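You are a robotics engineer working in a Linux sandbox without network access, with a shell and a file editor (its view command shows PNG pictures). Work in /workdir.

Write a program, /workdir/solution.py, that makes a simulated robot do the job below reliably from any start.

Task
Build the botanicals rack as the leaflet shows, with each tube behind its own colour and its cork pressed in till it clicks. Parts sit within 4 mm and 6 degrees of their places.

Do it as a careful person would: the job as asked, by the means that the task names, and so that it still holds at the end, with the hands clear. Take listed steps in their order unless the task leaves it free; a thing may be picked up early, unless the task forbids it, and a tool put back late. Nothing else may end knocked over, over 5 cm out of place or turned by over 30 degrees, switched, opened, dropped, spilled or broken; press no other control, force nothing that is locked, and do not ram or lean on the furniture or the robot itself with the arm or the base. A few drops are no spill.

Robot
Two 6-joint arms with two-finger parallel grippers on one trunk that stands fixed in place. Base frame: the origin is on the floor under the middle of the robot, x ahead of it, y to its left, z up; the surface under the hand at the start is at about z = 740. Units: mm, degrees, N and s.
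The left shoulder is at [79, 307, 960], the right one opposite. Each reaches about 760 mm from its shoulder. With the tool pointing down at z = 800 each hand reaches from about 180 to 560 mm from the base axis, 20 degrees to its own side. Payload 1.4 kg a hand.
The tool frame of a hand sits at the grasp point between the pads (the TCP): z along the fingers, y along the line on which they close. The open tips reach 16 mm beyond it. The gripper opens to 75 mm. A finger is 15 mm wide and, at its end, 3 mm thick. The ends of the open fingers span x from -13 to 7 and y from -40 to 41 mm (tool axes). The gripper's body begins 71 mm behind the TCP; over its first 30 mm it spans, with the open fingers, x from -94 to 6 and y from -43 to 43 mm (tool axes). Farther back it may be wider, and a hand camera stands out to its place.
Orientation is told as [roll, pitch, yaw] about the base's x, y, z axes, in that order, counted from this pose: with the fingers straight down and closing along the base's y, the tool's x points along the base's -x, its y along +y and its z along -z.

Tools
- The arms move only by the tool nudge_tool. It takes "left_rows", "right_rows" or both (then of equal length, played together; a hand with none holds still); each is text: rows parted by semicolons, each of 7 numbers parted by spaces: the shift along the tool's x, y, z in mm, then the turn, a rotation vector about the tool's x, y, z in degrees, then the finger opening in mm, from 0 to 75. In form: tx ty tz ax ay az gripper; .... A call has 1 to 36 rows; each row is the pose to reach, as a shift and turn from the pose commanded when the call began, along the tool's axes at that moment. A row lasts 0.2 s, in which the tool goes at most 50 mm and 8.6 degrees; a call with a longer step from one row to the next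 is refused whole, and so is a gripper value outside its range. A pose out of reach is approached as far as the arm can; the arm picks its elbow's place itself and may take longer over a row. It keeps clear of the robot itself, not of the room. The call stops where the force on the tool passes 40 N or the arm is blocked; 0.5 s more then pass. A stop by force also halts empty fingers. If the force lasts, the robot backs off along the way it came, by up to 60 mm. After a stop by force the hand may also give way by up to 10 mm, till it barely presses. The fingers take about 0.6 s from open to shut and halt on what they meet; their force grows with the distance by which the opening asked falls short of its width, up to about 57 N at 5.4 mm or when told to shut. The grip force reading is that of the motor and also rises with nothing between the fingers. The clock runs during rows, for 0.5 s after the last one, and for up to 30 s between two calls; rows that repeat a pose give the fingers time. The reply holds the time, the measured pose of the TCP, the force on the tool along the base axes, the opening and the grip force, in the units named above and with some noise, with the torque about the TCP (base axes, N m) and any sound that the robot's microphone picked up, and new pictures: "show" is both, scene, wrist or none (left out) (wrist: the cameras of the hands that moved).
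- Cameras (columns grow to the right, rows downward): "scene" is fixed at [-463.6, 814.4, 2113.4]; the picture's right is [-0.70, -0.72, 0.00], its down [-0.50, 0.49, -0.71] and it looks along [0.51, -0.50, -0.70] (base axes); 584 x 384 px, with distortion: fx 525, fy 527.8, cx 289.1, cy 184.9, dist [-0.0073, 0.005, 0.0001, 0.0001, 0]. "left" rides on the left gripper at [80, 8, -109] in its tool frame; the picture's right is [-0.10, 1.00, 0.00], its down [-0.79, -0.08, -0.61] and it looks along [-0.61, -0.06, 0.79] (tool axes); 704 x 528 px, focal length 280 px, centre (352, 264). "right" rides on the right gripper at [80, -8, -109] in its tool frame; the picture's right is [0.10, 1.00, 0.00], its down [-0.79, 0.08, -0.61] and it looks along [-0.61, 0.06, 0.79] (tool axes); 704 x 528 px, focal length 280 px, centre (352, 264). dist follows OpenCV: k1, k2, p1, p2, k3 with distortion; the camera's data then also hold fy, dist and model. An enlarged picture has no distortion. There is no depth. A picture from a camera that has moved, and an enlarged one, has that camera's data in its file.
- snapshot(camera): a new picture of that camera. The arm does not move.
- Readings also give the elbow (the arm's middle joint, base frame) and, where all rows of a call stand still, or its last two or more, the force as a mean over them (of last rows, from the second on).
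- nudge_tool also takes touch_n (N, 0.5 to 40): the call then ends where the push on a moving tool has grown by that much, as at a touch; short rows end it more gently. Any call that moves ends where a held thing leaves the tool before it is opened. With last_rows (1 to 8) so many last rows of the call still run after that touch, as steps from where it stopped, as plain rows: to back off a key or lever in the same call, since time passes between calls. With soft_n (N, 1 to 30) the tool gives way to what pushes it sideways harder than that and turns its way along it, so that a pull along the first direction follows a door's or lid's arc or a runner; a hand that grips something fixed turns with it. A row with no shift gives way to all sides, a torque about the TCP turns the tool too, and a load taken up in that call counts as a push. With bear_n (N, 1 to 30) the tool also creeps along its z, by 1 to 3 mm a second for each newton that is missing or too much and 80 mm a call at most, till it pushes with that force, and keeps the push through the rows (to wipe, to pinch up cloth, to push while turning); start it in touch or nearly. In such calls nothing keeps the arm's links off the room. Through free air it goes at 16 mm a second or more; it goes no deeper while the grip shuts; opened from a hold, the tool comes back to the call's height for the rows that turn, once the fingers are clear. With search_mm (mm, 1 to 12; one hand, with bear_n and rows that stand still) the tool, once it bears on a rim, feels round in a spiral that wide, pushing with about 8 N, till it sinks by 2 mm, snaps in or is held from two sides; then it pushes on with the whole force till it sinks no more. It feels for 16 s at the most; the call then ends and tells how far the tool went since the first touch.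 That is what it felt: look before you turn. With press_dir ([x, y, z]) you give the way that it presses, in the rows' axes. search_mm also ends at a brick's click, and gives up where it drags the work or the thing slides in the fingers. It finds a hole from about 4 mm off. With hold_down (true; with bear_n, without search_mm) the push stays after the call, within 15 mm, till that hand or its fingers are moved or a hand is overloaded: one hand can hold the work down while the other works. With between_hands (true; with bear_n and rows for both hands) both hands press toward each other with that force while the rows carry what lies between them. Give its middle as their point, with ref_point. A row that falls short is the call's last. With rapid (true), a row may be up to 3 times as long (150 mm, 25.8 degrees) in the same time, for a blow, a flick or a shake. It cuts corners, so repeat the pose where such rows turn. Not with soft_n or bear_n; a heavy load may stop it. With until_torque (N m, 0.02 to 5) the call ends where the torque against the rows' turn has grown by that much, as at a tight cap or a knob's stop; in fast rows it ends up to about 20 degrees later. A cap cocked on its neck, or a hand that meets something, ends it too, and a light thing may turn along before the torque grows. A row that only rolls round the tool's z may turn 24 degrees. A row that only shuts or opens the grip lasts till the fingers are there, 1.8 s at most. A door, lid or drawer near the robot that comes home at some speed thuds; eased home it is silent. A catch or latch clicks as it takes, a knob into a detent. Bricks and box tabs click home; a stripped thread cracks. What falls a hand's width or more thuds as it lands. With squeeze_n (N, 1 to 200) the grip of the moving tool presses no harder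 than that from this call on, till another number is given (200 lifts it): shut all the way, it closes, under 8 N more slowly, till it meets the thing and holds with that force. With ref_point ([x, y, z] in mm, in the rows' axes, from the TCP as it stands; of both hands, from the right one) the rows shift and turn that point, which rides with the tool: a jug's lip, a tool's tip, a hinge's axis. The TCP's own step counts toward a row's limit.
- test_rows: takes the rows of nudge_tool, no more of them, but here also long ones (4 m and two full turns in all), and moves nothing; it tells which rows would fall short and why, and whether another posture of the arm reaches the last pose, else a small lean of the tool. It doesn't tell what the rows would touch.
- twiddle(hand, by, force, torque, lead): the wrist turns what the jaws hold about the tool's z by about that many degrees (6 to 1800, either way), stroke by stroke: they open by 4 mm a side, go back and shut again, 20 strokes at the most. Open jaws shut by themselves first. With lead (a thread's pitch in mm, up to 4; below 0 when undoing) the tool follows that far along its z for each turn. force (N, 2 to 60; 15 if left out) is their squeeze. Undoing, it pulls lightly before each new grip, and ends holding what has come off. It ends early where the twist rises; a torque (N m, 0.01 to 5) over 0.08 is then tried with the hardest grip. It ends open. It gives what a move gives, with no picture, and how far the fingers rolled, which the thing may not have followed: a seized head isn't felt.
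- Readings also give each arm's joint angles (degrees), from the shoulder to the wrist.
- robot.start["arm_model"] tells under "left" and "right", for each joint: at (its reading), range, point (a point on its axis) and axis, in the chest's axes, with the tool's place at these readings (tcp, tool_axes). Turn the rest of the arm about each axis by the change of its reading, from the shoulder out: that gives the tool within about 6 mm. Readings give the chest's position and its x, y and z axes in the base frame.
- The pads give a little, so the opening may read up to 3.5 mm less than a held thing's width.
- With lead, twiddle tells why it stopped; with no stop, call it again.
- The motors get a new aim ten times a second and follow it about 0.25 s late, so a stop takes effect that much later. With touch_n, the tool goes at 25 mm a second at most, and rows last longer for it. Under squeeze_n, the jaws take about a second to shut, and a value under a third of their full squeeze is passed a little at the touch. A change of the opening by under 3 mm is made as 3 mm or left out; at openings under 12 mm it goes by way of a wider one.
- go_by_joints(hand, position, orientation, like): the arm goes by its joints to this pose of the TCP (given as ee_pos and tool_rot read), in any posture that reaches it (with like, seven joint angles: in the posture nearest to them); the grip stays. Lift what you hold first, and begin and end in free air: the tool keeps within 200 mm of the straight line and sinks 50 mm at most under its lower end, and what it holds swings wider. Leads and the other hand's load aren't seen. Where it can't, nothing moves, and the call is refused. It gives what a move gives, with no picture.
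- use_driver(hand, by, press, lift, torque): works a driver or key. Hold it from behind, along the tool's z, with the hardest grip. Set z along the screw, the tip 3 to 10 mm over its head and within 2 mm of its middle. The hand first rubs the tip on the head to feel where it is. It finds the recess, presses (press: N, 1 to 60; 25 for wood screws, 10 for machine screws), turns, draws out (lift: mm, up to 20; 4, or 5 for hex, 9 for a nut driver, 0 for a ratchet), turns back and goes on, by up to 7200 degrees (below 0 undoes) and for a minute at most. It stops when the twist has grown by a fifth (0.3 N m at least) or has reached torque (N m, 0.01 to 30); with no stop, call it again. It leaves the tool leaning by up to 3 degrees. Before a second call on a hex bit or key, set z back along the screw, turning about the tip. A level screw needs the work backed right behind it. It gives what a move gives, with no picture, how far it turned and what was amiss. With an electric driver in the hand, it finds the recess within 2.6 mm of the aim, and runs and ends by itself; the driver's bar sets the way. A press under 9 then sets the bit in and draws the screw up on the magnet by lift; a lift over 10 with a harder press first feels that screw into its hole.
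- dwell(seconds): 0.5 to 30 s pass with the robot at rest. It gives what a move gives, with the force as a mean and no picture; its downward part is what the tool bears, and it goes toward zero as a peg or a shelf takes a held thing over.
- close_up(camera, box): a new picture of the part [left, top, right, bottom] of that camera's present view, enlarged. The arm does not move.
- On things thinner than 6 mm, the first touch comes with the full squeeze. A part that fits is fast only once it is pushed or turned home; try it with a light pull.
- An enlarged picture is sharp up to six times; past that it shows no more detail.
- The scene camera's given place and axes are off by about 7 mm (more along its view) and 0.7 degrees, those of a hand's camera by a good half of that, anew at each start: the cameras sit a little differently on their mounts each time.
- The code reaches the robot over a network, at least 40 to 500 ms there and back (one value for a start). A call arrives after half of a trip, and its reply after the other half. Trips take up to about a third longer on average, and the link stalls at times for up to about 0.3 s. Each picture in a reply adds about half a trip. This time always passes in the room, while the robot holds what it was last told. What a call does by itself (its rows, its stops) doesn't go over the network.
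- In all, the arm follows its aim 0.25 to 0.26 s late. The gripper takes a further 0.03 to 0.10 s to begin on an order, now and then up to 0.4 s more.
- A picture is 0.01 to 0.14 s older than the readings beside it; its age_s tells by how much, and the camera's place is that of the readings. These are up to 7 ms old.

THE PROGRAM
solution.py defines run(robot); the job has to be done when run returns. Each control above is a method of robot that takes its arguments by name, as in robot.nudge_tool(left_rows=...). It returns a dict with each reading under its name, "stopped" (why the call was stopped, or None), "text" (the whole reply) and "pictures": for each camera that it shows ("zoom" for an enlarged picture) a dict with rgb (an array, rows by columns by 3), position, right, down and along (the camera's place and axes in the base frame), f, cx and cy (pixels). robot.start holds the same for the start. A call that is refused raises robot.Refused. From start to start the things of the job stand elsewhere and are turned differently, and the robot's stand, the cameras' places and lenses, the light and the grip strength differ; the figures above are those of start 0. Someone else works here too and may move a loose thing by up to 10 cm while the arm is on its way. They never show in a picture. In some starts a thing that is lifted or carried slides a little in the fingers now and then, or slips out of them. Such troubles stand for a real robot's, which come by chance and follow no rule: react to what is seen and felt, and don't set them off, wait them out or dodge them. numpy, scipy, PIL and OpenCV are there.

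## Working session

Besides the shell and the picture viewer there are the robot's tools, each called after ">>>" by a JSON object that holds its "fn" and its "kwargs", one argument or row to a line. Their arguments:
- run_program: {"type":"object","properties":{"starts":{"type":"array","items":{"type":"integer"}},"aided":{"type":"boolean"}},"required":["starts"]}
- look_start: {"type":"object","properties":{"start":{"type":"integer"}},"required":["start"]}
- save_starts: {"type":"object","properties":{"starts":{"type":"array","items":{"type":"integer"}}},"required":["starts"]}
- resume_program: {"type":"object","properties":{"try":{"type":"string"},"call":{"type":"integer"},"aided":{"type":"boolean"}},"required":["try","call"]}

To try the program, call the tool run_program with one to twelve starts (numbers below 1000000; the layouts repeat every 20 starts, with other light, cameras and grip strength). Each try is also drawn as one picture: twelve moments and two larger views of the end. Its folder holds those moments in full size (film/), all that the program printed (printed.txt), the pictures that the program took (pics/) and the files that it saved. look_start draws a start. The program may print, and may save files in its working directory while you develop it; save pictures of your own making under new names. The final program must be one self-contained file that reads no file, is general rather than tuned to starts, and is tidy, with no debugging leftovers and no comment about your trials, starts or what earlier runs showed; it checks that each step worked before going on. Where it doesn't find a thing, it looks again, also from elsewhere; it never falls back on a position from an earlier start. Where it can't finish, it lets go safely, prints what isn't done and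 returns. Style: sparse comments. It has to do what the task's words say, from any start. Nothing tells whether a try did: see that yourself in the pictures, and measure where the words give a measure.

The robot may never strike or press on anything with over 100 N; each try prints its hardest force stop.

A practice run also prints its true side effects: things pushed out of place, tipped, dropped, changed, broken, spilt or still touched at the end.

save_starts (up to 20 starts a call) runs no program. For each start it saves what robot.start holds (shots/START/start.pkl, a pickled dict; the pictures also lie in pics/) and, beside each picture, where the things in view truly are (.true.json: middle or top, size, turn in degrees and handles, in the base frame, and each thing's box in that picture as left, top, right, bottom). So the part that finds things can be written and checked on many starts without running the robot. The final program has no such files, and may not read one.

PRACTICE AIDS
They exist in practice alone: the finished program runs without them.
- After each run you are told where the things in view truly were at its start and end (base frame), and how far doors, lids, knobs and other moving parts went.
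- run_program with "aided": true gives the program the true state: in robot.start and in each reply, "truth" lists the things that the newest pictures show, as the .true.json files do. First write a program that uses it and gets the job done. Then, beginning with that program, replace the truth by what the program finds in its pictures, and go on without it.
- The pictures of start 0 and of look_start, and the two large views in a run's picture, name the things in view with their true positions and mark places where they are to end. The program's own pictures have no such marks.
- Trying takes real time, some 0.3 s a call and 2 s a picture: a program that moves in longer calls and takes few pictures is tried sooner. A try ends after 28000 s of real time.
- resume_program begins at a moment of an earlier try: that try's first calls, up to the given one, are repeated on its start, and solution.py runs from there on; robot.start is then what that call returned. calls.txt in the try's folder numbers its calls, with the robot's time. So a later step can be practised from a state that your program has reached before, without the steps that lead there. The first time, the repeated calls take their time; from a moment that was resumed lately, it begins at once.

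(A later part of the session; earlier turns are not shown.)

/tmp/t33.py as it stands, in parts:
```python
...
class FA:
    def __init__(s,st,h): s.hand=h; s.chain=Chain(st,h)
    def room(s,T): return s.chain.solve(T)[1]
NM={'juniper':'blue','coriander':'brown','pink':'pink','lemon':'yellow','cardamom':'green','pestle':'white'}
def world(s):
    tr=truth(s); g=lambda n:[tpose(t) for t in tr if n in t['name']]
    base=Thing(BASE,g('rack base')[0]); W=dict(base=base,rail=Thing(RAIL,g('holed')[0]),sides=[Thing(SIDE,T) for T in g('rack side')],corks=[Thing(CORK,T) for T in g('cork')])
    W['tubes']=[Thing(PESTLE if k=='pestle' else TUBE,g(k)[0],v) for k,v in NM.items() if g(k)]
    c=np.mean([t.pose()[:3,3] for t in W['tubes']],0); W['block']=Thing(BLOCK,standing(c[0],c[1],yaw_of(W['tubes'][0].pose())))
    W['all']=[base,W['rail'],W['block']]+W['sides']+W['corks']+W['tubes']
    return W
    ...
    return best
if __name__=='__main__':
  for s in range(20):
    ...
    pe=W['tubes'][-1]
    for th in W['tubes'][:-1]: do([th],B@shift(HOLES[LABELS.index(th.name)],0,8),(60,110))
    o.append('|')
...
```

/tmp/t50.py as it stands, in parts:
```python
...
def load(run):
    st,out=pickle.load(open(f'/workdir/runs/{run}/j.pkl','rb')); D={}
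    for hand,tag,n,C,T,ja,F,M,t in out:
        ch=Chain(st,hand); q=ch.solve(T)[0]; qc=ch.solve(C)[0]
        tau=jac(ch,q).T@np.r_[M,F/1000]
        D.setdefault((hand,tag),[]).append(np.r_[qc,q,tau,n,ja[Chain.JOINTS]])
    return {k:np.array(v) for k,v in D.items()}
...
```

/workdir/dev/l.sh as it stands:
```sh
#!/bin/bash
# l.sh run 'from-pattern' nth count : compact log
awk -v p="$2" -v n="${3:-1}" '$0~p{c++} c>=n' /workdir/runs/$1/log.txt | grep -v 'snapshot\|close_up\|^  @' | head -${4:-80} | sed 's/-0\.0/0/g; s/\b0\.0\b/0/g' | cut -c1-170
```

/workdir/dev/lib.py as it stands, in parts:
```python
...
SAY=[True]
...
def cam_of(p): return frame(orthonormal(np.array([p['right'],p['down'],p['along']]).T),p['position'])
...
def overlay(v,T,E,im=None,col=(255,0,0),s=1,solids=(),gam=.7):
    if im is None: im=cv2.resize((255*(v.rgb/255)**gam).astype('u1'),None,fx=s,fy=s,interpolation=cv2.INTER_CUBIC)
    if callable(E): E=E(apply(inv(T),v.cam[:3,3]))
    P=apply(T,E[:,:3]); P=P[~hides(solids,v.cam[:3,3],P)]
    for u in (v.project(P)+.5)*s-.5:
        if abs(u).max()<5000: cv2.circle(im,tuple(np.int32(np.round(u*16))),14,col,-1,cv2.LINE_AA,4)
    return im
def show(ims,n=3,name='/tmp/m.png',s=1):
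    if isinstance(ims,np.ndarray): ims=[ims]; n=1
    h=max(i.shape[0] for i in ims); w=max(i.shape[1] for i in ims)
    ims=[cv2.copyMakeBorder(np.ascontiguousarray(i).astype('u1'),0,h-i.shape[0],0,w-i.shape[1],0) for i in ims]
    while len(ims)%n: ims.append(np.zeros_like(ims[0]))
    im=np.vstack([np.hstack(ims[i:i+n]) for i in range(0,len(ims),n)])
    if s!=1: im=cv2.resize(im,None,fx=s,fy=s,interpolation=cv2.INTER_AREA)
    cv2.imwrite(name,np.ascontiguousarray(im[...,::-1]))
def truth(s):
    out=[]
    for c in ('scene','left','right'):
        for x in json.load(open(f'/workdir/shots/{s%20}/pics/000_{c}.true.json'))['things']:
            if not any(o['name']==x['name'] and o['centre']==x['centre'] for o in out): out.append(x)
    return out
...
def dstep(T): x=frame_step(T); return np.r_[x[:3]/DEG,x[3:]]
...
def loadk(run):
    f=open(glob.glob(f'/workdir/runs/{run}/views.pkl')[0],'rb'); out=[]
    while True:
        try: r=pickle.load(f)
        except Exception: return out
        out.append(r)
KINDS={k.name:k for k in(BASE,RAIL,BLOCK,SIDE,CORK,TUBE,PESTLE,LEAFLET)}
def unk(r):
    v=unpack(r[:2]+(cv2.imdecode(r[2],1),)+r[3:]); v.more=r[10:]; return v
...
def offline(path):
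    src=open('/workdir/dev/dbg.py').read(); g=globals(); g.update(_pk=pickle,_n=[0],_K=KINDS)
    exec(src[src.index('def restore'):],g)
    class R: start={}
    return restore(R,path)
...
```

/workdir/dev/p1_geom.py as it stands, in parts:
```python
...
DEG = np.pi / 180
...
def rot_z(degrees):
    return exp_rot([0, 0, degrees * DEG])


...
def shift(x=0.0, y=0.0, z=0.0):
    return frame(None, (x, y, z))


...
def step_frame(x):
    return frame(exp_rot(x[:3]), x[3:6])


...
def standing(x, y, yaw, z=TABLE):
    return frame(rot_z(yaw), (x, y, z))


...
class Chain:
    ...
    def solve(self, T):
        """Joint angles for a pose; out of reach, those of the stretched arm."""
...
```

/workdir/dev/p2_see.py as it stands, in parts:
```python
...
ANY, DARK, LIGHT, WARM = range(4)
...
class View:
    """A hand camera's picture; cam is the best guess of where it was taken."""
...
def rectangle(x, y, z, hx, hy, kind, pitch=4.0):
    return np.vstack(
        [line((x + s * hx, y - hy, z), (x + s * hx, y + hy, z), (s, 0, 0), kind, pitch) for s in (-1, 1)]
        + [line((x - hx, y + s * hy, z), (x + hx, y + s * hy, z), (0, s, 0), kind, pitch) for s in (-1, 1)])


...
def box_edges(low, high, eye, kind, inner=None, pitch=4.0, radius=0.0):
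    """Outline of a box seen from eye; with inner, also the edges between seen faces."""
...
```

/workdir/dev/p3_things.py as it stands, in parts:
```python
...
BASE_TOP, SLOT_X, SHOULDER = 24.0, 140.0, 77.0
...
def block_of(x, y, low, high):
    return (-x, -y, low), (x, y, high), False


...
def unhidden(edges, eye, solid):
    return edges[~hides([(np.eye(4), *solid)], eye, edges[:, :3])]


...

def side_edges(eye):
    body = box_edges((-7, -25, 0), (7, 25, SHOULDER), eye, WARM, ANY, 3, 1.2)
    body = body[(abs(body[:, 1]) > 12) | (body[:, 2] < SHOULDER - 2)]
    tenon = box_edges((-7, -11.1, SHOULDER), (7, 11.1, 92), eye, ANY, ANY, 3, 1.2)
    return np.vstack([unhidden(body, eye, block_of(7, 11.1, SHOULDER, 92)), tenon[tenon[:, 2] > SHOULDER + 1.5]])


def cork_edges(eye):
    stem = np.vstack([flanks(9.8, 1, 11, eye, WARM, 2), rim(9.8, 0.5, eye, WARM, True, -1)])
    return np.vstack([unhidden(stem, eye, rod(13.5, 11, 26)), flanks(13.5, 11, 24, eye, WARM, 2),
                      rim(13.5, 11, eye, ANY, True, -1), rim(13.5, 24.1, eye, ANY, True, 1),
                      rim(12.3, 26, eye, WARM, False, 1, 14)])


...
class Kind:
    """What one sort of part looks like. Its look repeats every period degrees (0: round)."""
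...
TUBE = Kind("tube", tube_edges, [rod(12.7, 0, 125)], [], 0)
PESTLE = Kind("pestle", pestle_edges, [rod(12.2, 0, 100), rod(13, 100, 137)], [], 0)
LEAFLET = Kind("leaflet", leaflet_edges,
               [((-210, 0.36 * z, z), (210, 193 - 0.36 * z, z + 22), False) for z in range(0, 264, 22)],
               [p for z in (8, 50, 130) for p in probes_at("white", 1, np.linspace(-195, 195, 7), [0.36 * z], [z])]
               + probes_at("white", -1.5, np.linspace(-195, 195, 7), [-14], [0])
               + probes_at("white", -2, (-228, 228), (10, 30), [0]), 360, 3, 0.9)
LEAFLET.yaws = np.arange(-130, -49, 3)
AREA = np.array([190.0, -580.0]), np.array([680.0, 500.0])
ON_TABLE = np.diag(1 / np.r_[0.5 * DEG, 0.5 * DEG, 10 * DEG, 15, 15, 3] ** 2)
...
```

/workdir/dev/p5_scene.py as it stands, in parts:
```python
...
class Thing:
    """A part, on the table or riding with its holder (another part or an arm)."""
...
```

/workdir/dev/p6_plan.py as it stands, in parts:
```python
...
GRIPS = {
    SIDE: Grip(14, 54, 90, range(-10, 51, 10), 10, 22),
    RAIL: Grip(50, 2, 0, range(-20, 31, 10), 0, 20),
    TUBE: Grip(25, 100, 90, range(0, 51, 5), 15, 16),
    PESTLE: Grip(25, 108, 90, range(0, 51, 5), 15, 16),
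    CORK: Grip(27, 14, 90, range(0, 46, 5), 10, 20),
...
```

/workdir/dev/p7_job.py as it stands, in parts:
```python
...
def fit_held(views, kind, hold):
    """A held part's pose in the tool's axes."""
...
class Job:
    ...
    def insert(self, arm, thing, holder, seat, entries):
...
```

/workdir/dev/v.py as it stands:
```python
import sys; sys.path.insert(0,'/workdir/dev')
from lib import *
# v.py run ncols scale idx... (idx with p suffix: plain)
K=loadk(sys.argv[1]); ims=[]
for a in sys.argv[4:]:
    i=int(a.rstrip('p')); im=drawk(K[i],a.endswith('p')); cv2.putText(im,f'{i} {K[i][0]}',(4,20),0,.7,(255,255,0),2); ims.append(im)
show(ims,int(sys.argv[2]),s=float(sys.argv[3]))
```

```bash
cd /workdir; dev/l.sh 015_start3 'PLAN side' 1 9; grep -n 'find side' runs/015_start3/log.txt | head -3; python3 dev/v.py 015_start3 3 0.6 0 1 2
```

```text
PLAN side right 10
travel right [222.0 144.0 878.0]
 #28 r 10 [47.9 242.5 104.6 -1.3 -9.8 -0.4 36.0]  -> [228.8 150.3 889.0] F [-2.5 -7.4 -0.5] w 36.00  
  stand side 0.93 143 [0 0.3 0.5 0.3 0.1 0.3]
 #30 r 3 [5.1 1.0 19.8 0 0 0 36.0]  -> [228.8 152.8 870.8] F [0.2 0.3 0.5] w 36.00  
 #31 r 6 [11.2 -0.2 45.0 0.2 -0.1 -0.9 36.0] {'touch_n': 20} -> [227.5 154.0 823.6] F [-0.3 1.1 -0.5] w 36.00  
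  stand side 0.46 94 [0 0.1 -0.9 0.3 10.5 0.2]
  standz side 0.46 278 [0 0 -0.1 0.4 9.3 1.1]
 #34 r 2 [-10.4 -2.3 6.6 0.1 -0.1 0.2 36.0]  -> [235.8 152.3 818.5] F [-0.6 -2.2 0] w 36.00  
56:  find side 1.58 [236.9 195.5] 84.86
57:  find side 1.56 [224.4 143.8] 86.33
58:  find side 1.12 [213.6 162.1] 159.03
```

View /tmp/m.png

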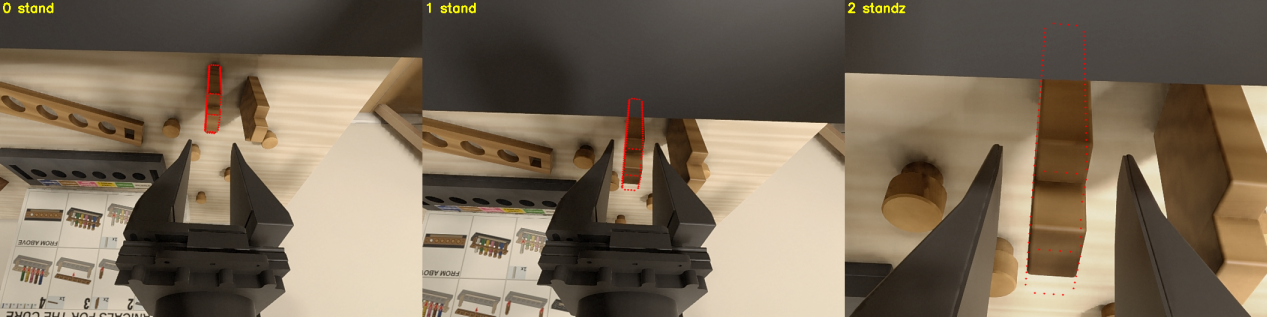

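```bash
cd /workdir; cat > /tmp/t53.py <<'EOF'
import sys; sys.path.insert(0,'/workdir/dev')
from lib import *
K=loadk('015_start3'); A=[];b=[]
for i in (0,1,2):
    v=unk(K[i]); g=cv2.GaussianBlur(v.warm,(0,0),1.5); P=[]
    for u in list(range(20,300,20))+list(range(560,690,20)):
        col=g[:,u]; d=np.diff(col[40:260]); k=d.argmax()+40.5
        ray=v.cam[:3,:3]@np.r_[(np.array([u,k])-v.centre)/v.f,1]; P.append(ray[0]/ray[2])
    s=np.median(P); print(i,v.cam[:3,3],s,np.percentile(P,[25,75])); A.append([1,-s]); b.append(v.cam[0,3]-s*v.cam[2,3])
print(np.linalg.lstsq(np.array(A),np.array(b),rcond=None)[0])
im=[cv2.resize(cv2.imread(f'/workdir/shots/{s}/pics/000_scene.png')[60:384,60:420,::-1],None,fx=1.8,fy=1.8,interpolation=cv2.INTER_CUBIC) for s in (3,8)]
show([(255*(i/255)**.6) for i in im],2)
print([ (s,min(t['centre'][0] for t in truth(s) if 'side' in t['name'] or 'cork' in t['name']),[t['centre'][0] for t in truth(s) if 'holed' in t['name']]) for s in range(20)])
EOF
python3 /tmp/t53.py
```

```text
0 [119.95 141.11 974.61] -0.5057992987370794 [-0.63 -0.27]
1 [118.71 141.71 909.25] -0.7890988861191475 [-0.92 -0.66]
2 [118.7  141.71 909.25] -0.6791345499218213 [-0.68 -0.68]
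[214.33 781.3 ]
[(0, 337.0, [324.0]), (1, 323.0, [278.0]), (2, 315.0, [322.0]), (3, 235.0, [273.0]), (4, 267.0, [259.0]), (5, 316.0, [326.0]), (6, 357.0, [322.0]), (7, 253.0, [231.0]), (8, 329.0, [343.0]), (9, 377.0, [335.0]), (10, 346.0, [330.0]), (11, 324.0, [317.0]), (12, 267.0, [269.0]), (13, 333.0, [347.0]), (14, 267.0, [320.0]), (15, 355.0, [324.0]), (16, 335.0, [356.0]), (17, 314.0, [289.0]), (18, 294.0, [340.0]), (19, 340.0, [348.0])]
```

View /tmp/m.png

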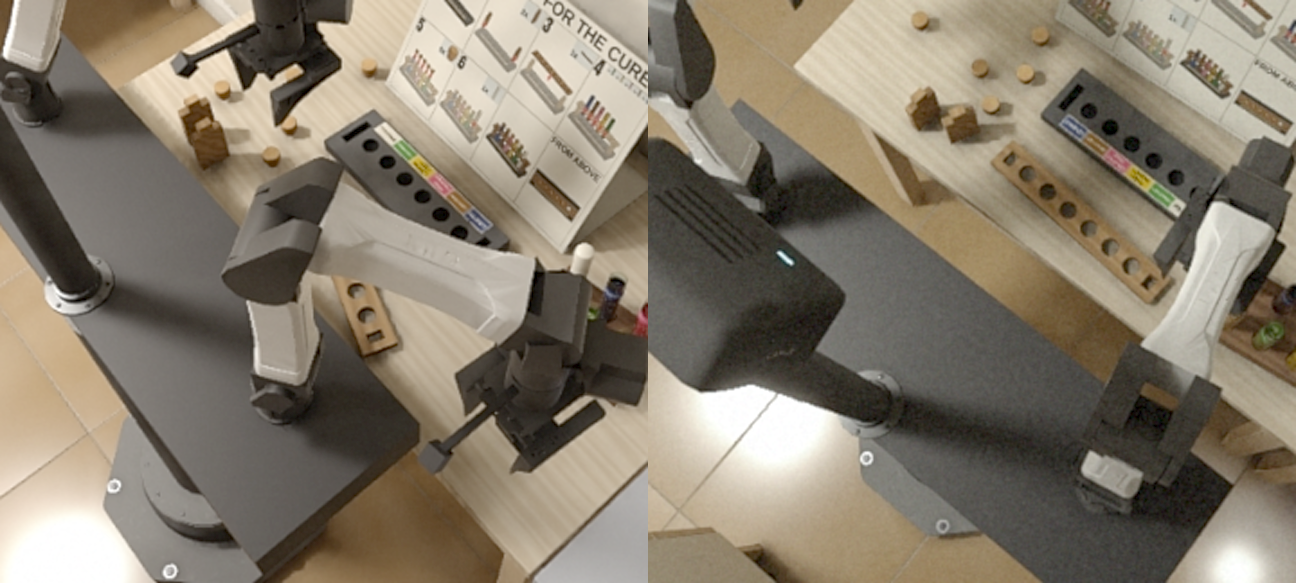

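```bash
cd /workdir; cat > /tmp/t53.py <<'EOF'
import sys; sys.path.insert(0,'/workdir/dev')
from lib import *
K=loadk('015_start3'); A=[];b=[]
for i,r0 in ((0,88),(1,192)):
    v=unk(K[i]); g=cv2.GaussianBlur(v.grey,(0,0),1); P=[]
    for u in list(range(130,330,20))+list(range(470,600,20)):
        d=np.diff(g[r0-18:r0+18,u]); k=d.argmax()+r0-17.5
        ray=v.cam[:3,:3]@np.r_[(np.array([u,k])-v.centre)/v.f,1]; P.append(ray[0]/ray[2])
    s=np.median(P); print(i,v.cam[:3,3],s,np.percentile(P,[25,75])); A.append([1,-s]); b.append(v.cam[0,3]-s*v.cam[2,3])
print(np.linalg.lstsq(np.array(A),np.array(b),rcond=None)[0])
ims=[]
for s in (3,8):
    p=pickle.load(open(f'/workdir/shots/{s}/start.pkl','rb'))['pictures']['scene']; v=View(p,'left',None,None,0); v.cam=cam_of(p)
    im=None
    for z,x in ((870,140),):
        im=overlay(v,np.eye(4),rectangle(x-110,0,z,110,400,0,15),im,s=1.2,gam=.5)
    ims.append(im)
show(ims,2)
EOF
python3 /tmp/t53.py
```

```text
0 [119.95 141.11 974.61] -0.2842331086278548 [-0.29 -0.28]
1 [118.71 141.71 909.25] -0.6812136376468276 [-0.68 -0.68]
[152.71 859.34]
```

View /tmp/m.png

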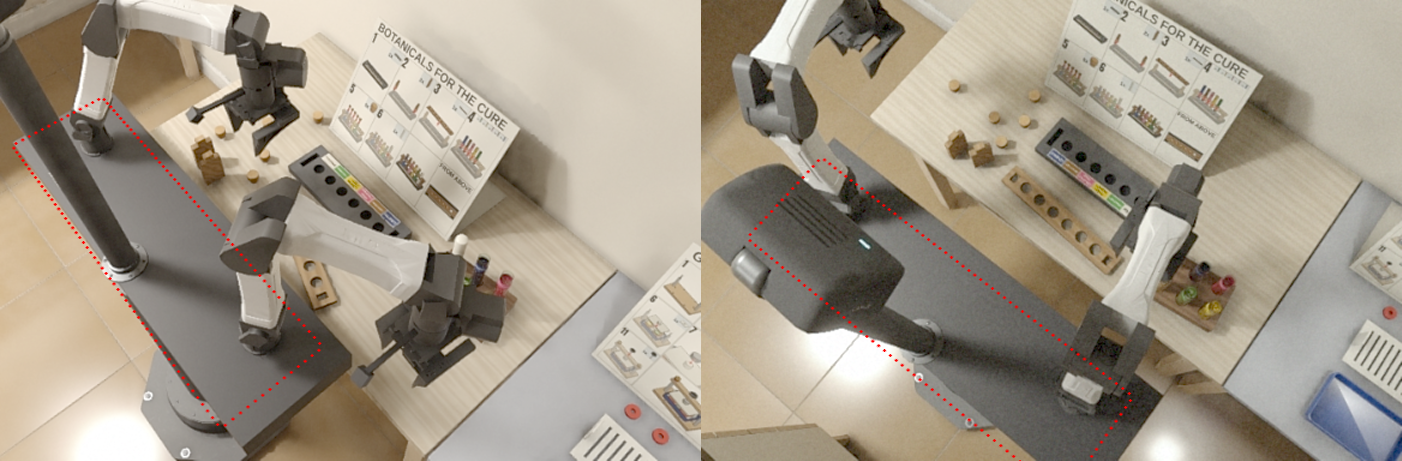

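```bash
cd /workdir; python3 - <<'EOF'
s=open('dev/p3_things.py').read()
s=s.replace("AREA = np.array","PLATFORM = Kind(\"platform\", None, [((-90, -440, -150), (157, 440, -98), False)], [], 0)\nAREA = np.array")
open('dev/p3_things.py','w').write(s)
for f in('dev/lib.py','dev/dbg.py'):
    s=open(f).read().replace("PESTLE,LEAFLET)","PESTLE,LEAFLET,PLATFORM)"); open(f,'w').write(s)
s=open('/tmp/t33.py').read()
s=s.replace("return s.chain.solve(T)[1]","return s.chain.room(s.chain.solve(T))").replace("W['all']=[base,","W['all']=[Thing(PLATFORM,shift(z=960))]+[Thing(LEAFLET,standing(*(np.array(t['centre'][:2])-rot_z(t['yaw'])[:2,1]*96),t['yaw'])) for t in tr if 'leaflet' in t['name']]+[base,")
s=s.replace("(60,110)","(60,125)")
s=s.replace("if __name__","GRIPS[PESTLE].tilts=GRIPS[TUBE].tilts=range(0,66,5)\nif __name__")
open('/tmp/t33.py','w').write(s)
EOF
python3 /tmp/t33.py
```

```text
0 XX l10:18 r20:16 | r40:15 r35:16 r25:16 r20:17 r20:17 | r25:14 l25:14 l25:13 l20:14 l20:13 r25:17 6.9
1 r30:16 l10:16 r0:16 | r25:16 r20:17 r20:17 r15:17 r15:17 | l25:13 l20:14 l15:14 l10:13 l10:14 r20:17 8.6
2 XX l10:18 l30:15 | r20:17 r20:16 r30:15 r35:14 l60:14 | l25:13 l25:14 l20:13 l20:14 l15:14 r65:13 6.5
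3 r10:16 l0:14 r0:16 | r15:17 r15:17 r15:17 r15:16 r20:16 | r10:14 r10:13 r30:13 l30:13 l20:13 r30:17 7.6
4 r0:12 l10:16 r0:15 | r15:17 r15:17 r15:17 r15:17 r15:17 | r20:14 l30:14 l25:13 l15:13 l10:14 r30:17 6.8
5 XX l0:17 l10:16 | r45:15 r40:15 r35:15 r30:16 r25:16 | l25:13 l20:14 l15:14 l10:14 l25:14 r30:18 7.3
6 l30:16 l20:16 r20:17 | r45:12 r40:15 r35:15 r25:16 r20:17 | l30:14 l25:13 l25:14 l25:13 l25:13 r20:17 6.3
7 r10:12 l0:17 r0:17 | r20:17 r20:14 r15:17 r15:17 r15:17 | l20:14 l15:13 l10:14 l10:14 l15:14 r15:16 10.5
8 XX l10:17 r20:17 | r35:16 r30:16 r25:16 r20:17 r20:17 | r30:13 l35:13 l30:13 l25:13 l20:14 r30:18 6.4
9 r50:17 l20:18 r30:17 | r20:17 r25:16 r35:14 r50:13 l50:14 | l30:13 l25:14 l25:14 l20:13 l20:14 l60:18 6.6
10 r40:17 l10:17 r20:16 | r30:15 r30:16 r25:16 r20:17 r20:17 | l35:13 l30:13 l25:13 l20:14 l15:14 r30:18 6.0
11 r40:11 l10:17 r20:16 | r30:16 r25:16 r25:16 r20:17 r20:17 | l35:13 l25:13 l20:14 l15:14 l20:14 r30:18 6.0
12 XX l0:15 r10:17 | r40:15 r30:16 r25:16 r20:17 r20:17 | l20:14 l15:14 l15:14 l10:14 l10:14 r20:17 7.9
13 XX l10:18 l30:17 | r20:17 r30:16 r35:14 r45:14 | l40:13 l35:18 l30:13 l25:14 l20:13 r60:17 5.1
14 r-10:14 l0:15 r10:17 | r35:16 r30:16 r25:16 r20:17 r15:16 | l25:14 l20:13 l15:14 l10:13 l10:14 r25:17 7.5
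15 XX l10:17 l30:17 | r35:16 r30:16 r30:16 r30:16 r25:16 | l40:13 l30:14 l25:13 l15:13 l10:13 r30:18 6.3
16 XX l10:17 r30:16 | r45:15 r40:15 r35:15 r30:16 r25:16 | r25:13 l30:13 l25:13 l20:14 l30:13 r30:18 5.7
17 r10:17 l10:17 r10:17 | r15:17 r20:16 r20:15 r25:15 r30:15 | r15:13 l35:13 l30:14 l25:13 l20:14 r45:17 7.4
18 XX l10:13 r30:16 | r20:16 r25:16 r30:15 r35:15 r40:15 | r25:13 l45:13 l40:13 l35:13 l30:13 r50:17 5.7
19 r50:7 l10:17 l30:17 | r45:15 r40:15 r35:16 r30:16 r30:16 | r30:13 l30:14 l25:13 l20:14 l15:14 r30:18 6.2
```

```bash
cd /workdir; python3 - <<'EOF'
s=open('dev/p3_things.py').read()
a=s.index('def side_edges'); b=s.index('def cork_edges')
s=s[:a]+'''def side_edges(eye):
    """The short edges across the thickness are sampled more closely: they alone tell the place along the face."""
    body = box_edges((-7, -25, 0), (7, 25, SHOULDER), eye, WARM, ANY, 1.2, 1.2)
    body = body[(abs(body[:, 1]) > 12) | (body[:, 2] < SHOULDER - 2)]
    tenon = box_edges((-7, -11.1, SHOULDER), (7, 11.1, 92), eye, ANY, ANY, 1.2, 1.2)
    edges = np.vstack([unhidden(body, eye, block_of(7, 11.1, SHOULDER, 92)), tenon[tenon[:, 2] > SHOULDER + 1.5]])
    return edges[(abs(edges[:, 3]) > 0.5) | (np.arange(len(edges)) % 3 == 0)]


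'''+s[b:]
open('dev/p3_things.py','w').write(s)
EOF
cat > /tmp/t54.py <<'EOF'
import sys; sys.path.insert(0,'/workdir/dev')
from lib import *
SAY[0]=False; rs=np.random.RandomState(0)
for run in sys.argv[2:]:
    K=loadk(run); H=[unk(k) for k in K if k[0]=='held' and k[10]==sys.argv[1]]
    for a,b in zip(H[::2],H[1::2]):
        hold=a.more[3]; kind=KINDS[a.more[0]]; res=[]
        for k in range(12):
            x=np.array([0,rs.uniform(-8,8)*DEG,0,rs.uniform(-6,6),0,rs.uniform(-10,3)])*(k>0)
            h=hold@shift(z=16)@step_frame(x)@shift(z=-16)
            for vs in ([a],[a,b]):
                f=fit_held(vs,kind,h); res.append(np.r_[dstep(f.T@hold)[[1,3,5]],f.strength,f.good])
        res=np.array(res).reshape(-1,2,5); med=np.median(res[:,1],0); bad=(abs(res[...,:3]-med[:3]).max(2)>1.5)
        print(run,a.hand[0],'med',med,'bad',bad.sum(0),'first',res[0,0],*res[bad][:1])
EOF
python3 /tmp/t54.py side 010_start1 011_start1 012_start1 012_start4 013_start1 013_start3 015_start1 015_start3
```

```text
Traceback (most recent call last):
  File "/tmp/t54.py", line 7, in <module>
    hold=a.more[3]; kind=KINDS[a.more[0]]; res=[]
         ~~~~~~^^^
IndexError: tuple index out of range
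```

```bash
cd /workdir; sed -i "s/and k\[10\]==sys.argv\[1\]\]/and k[10]==sys.argv[1] and len(k)>13]/" /tmp/t54.py; python3 /tmp/t54.py side 012_start1 012_start4 013_start1 013_start3 015_start1 015_start3
```

```text
013_start1 r med [-0.24  0.09 -2.49  0.9   0.98] bad [2 1] first [-0.28  0.11 -2.49  0.92  0.99] [ 1.59 -1.75 -1.09  0.88  0.91]
013_start1 l med [ 0.84 -2.5   0.97  0.7   0.7 ] bad [2 3] first [-0.35 -1.04 -0.25  0.75  0.79] [-0.47 -0.88 -0.39  0.75  0.77]
013_start3 r med [ 2.15 10.36 -2.69  0.61  0.62] bad [10  9] first [ 8.73  5.12 -3.67  0.63  0.69] [ 8.73  5.12 -3.67  0.63  0.69]
013_start3 l med [-0.22 -0.75  0.72  0.82  0.88] bad [4 4] first [-0.18 -0.8   0.75  0.8   0.84] [-0.7   0.37 -1.75  0.84  0.86]
015_start1 r med [-9.67  3.25  1.96  0.6   0.66] bad [10  9] first [-9.16  2.5   4.15  0.64  0.74] [-9.16  2.5   4.15  0.64  0.74]
015_start1 l med [-0.07 -1.29 -0.97  0.73  0.73] bad [6 7] first [-0.03 -1.35 -0.91  0.75  0.75] [-0.7  -0.03 -3.41  0.76  0.79]
015_start3 r med [ 1.23  7.   -2.64  0.72  0.74] bad [9 8] first [ 0.83  8.47 -5.29  0.71  0.72] [ 0.83  8.47 -5.29  0.71  0.72]
015_start3 l med [-0.07 -0.53  0.46  0.83  0.89] bad [6 5] first [ 0.11 -0.76  0.66  0.81  0.87] [ 1.41 -2.4   2.17  0.74  0.78]
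```

```bash
cd /workdir; grep -A3 '  rack 0\.[0-4]' runs/015_start1/log.txt | head -8 | cut -c1-150; grep '  rack' runs/015_start3/log.txt | awk '{printf "%s/%s ",$2,$3}' | cut -c1-900; n=$(grep '@.* rack' runs/015_start1/log.txt | head -1 | tr -dc 0-9); python3 dev/v.py 015_start1 2 1 $n
```

```text
  rack 0.00 0 [0.0 0.0 0.0 0.0 0.0 0.0]
  @19 rack
TROUBLE the rack is not where it was
Traceback (most recent call last):
0.94/447 0.92/624 0.94/404 0.93/556 0.93/392 0.92/534 0.94/440 0.97/432 0.98/612 0.99/415 0.99/569 0.99/399 1.00/544 0.92/433 0.51/83 0.75/79 0.92/74 0.92/288 0.96/335 0.94/643 0.90/283 0.93/658 0.90/364 0.92/648 0.90/487 0.91/383 0.93/582 0.91/398 0.92/560 0.90/405 0.92/564 0.87/413 0.94/196 0.93/488 0.92/189 0.94/421 0.95/234 0.99/385 0.92/218 0.93/228 0.90/355 0.95/185 0.98/247 0.97/186 0.94/350 0.94/197 0.92/164 0.88/356 0.92/162 0.87/297 0.99/152 0.90/293 0.92/160 0.92/312 0.91/449 0.92/380 0.91/433 0.88/389 0.88/417 0.91/273 0.90/375 0.90/433 0.89/380 0.86/423 0.86/340 0.87/412 0.87/264 0.70/116 0.67/264 0.76/132 0.71/249 0.75/164 0.71/224 0.75/275 0.86/167 0.79/304 0.75/234 0.72/311 0.74/157 0.74/253 0.91/193 0.83/306 0.86/383 0.93/220 0.83/373 0.86/258 0.81/354 0.86/264 0.71/241 0.76/384 0.76/274 0.79/410 0.77/270 0.79/412 0.74/254 
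```

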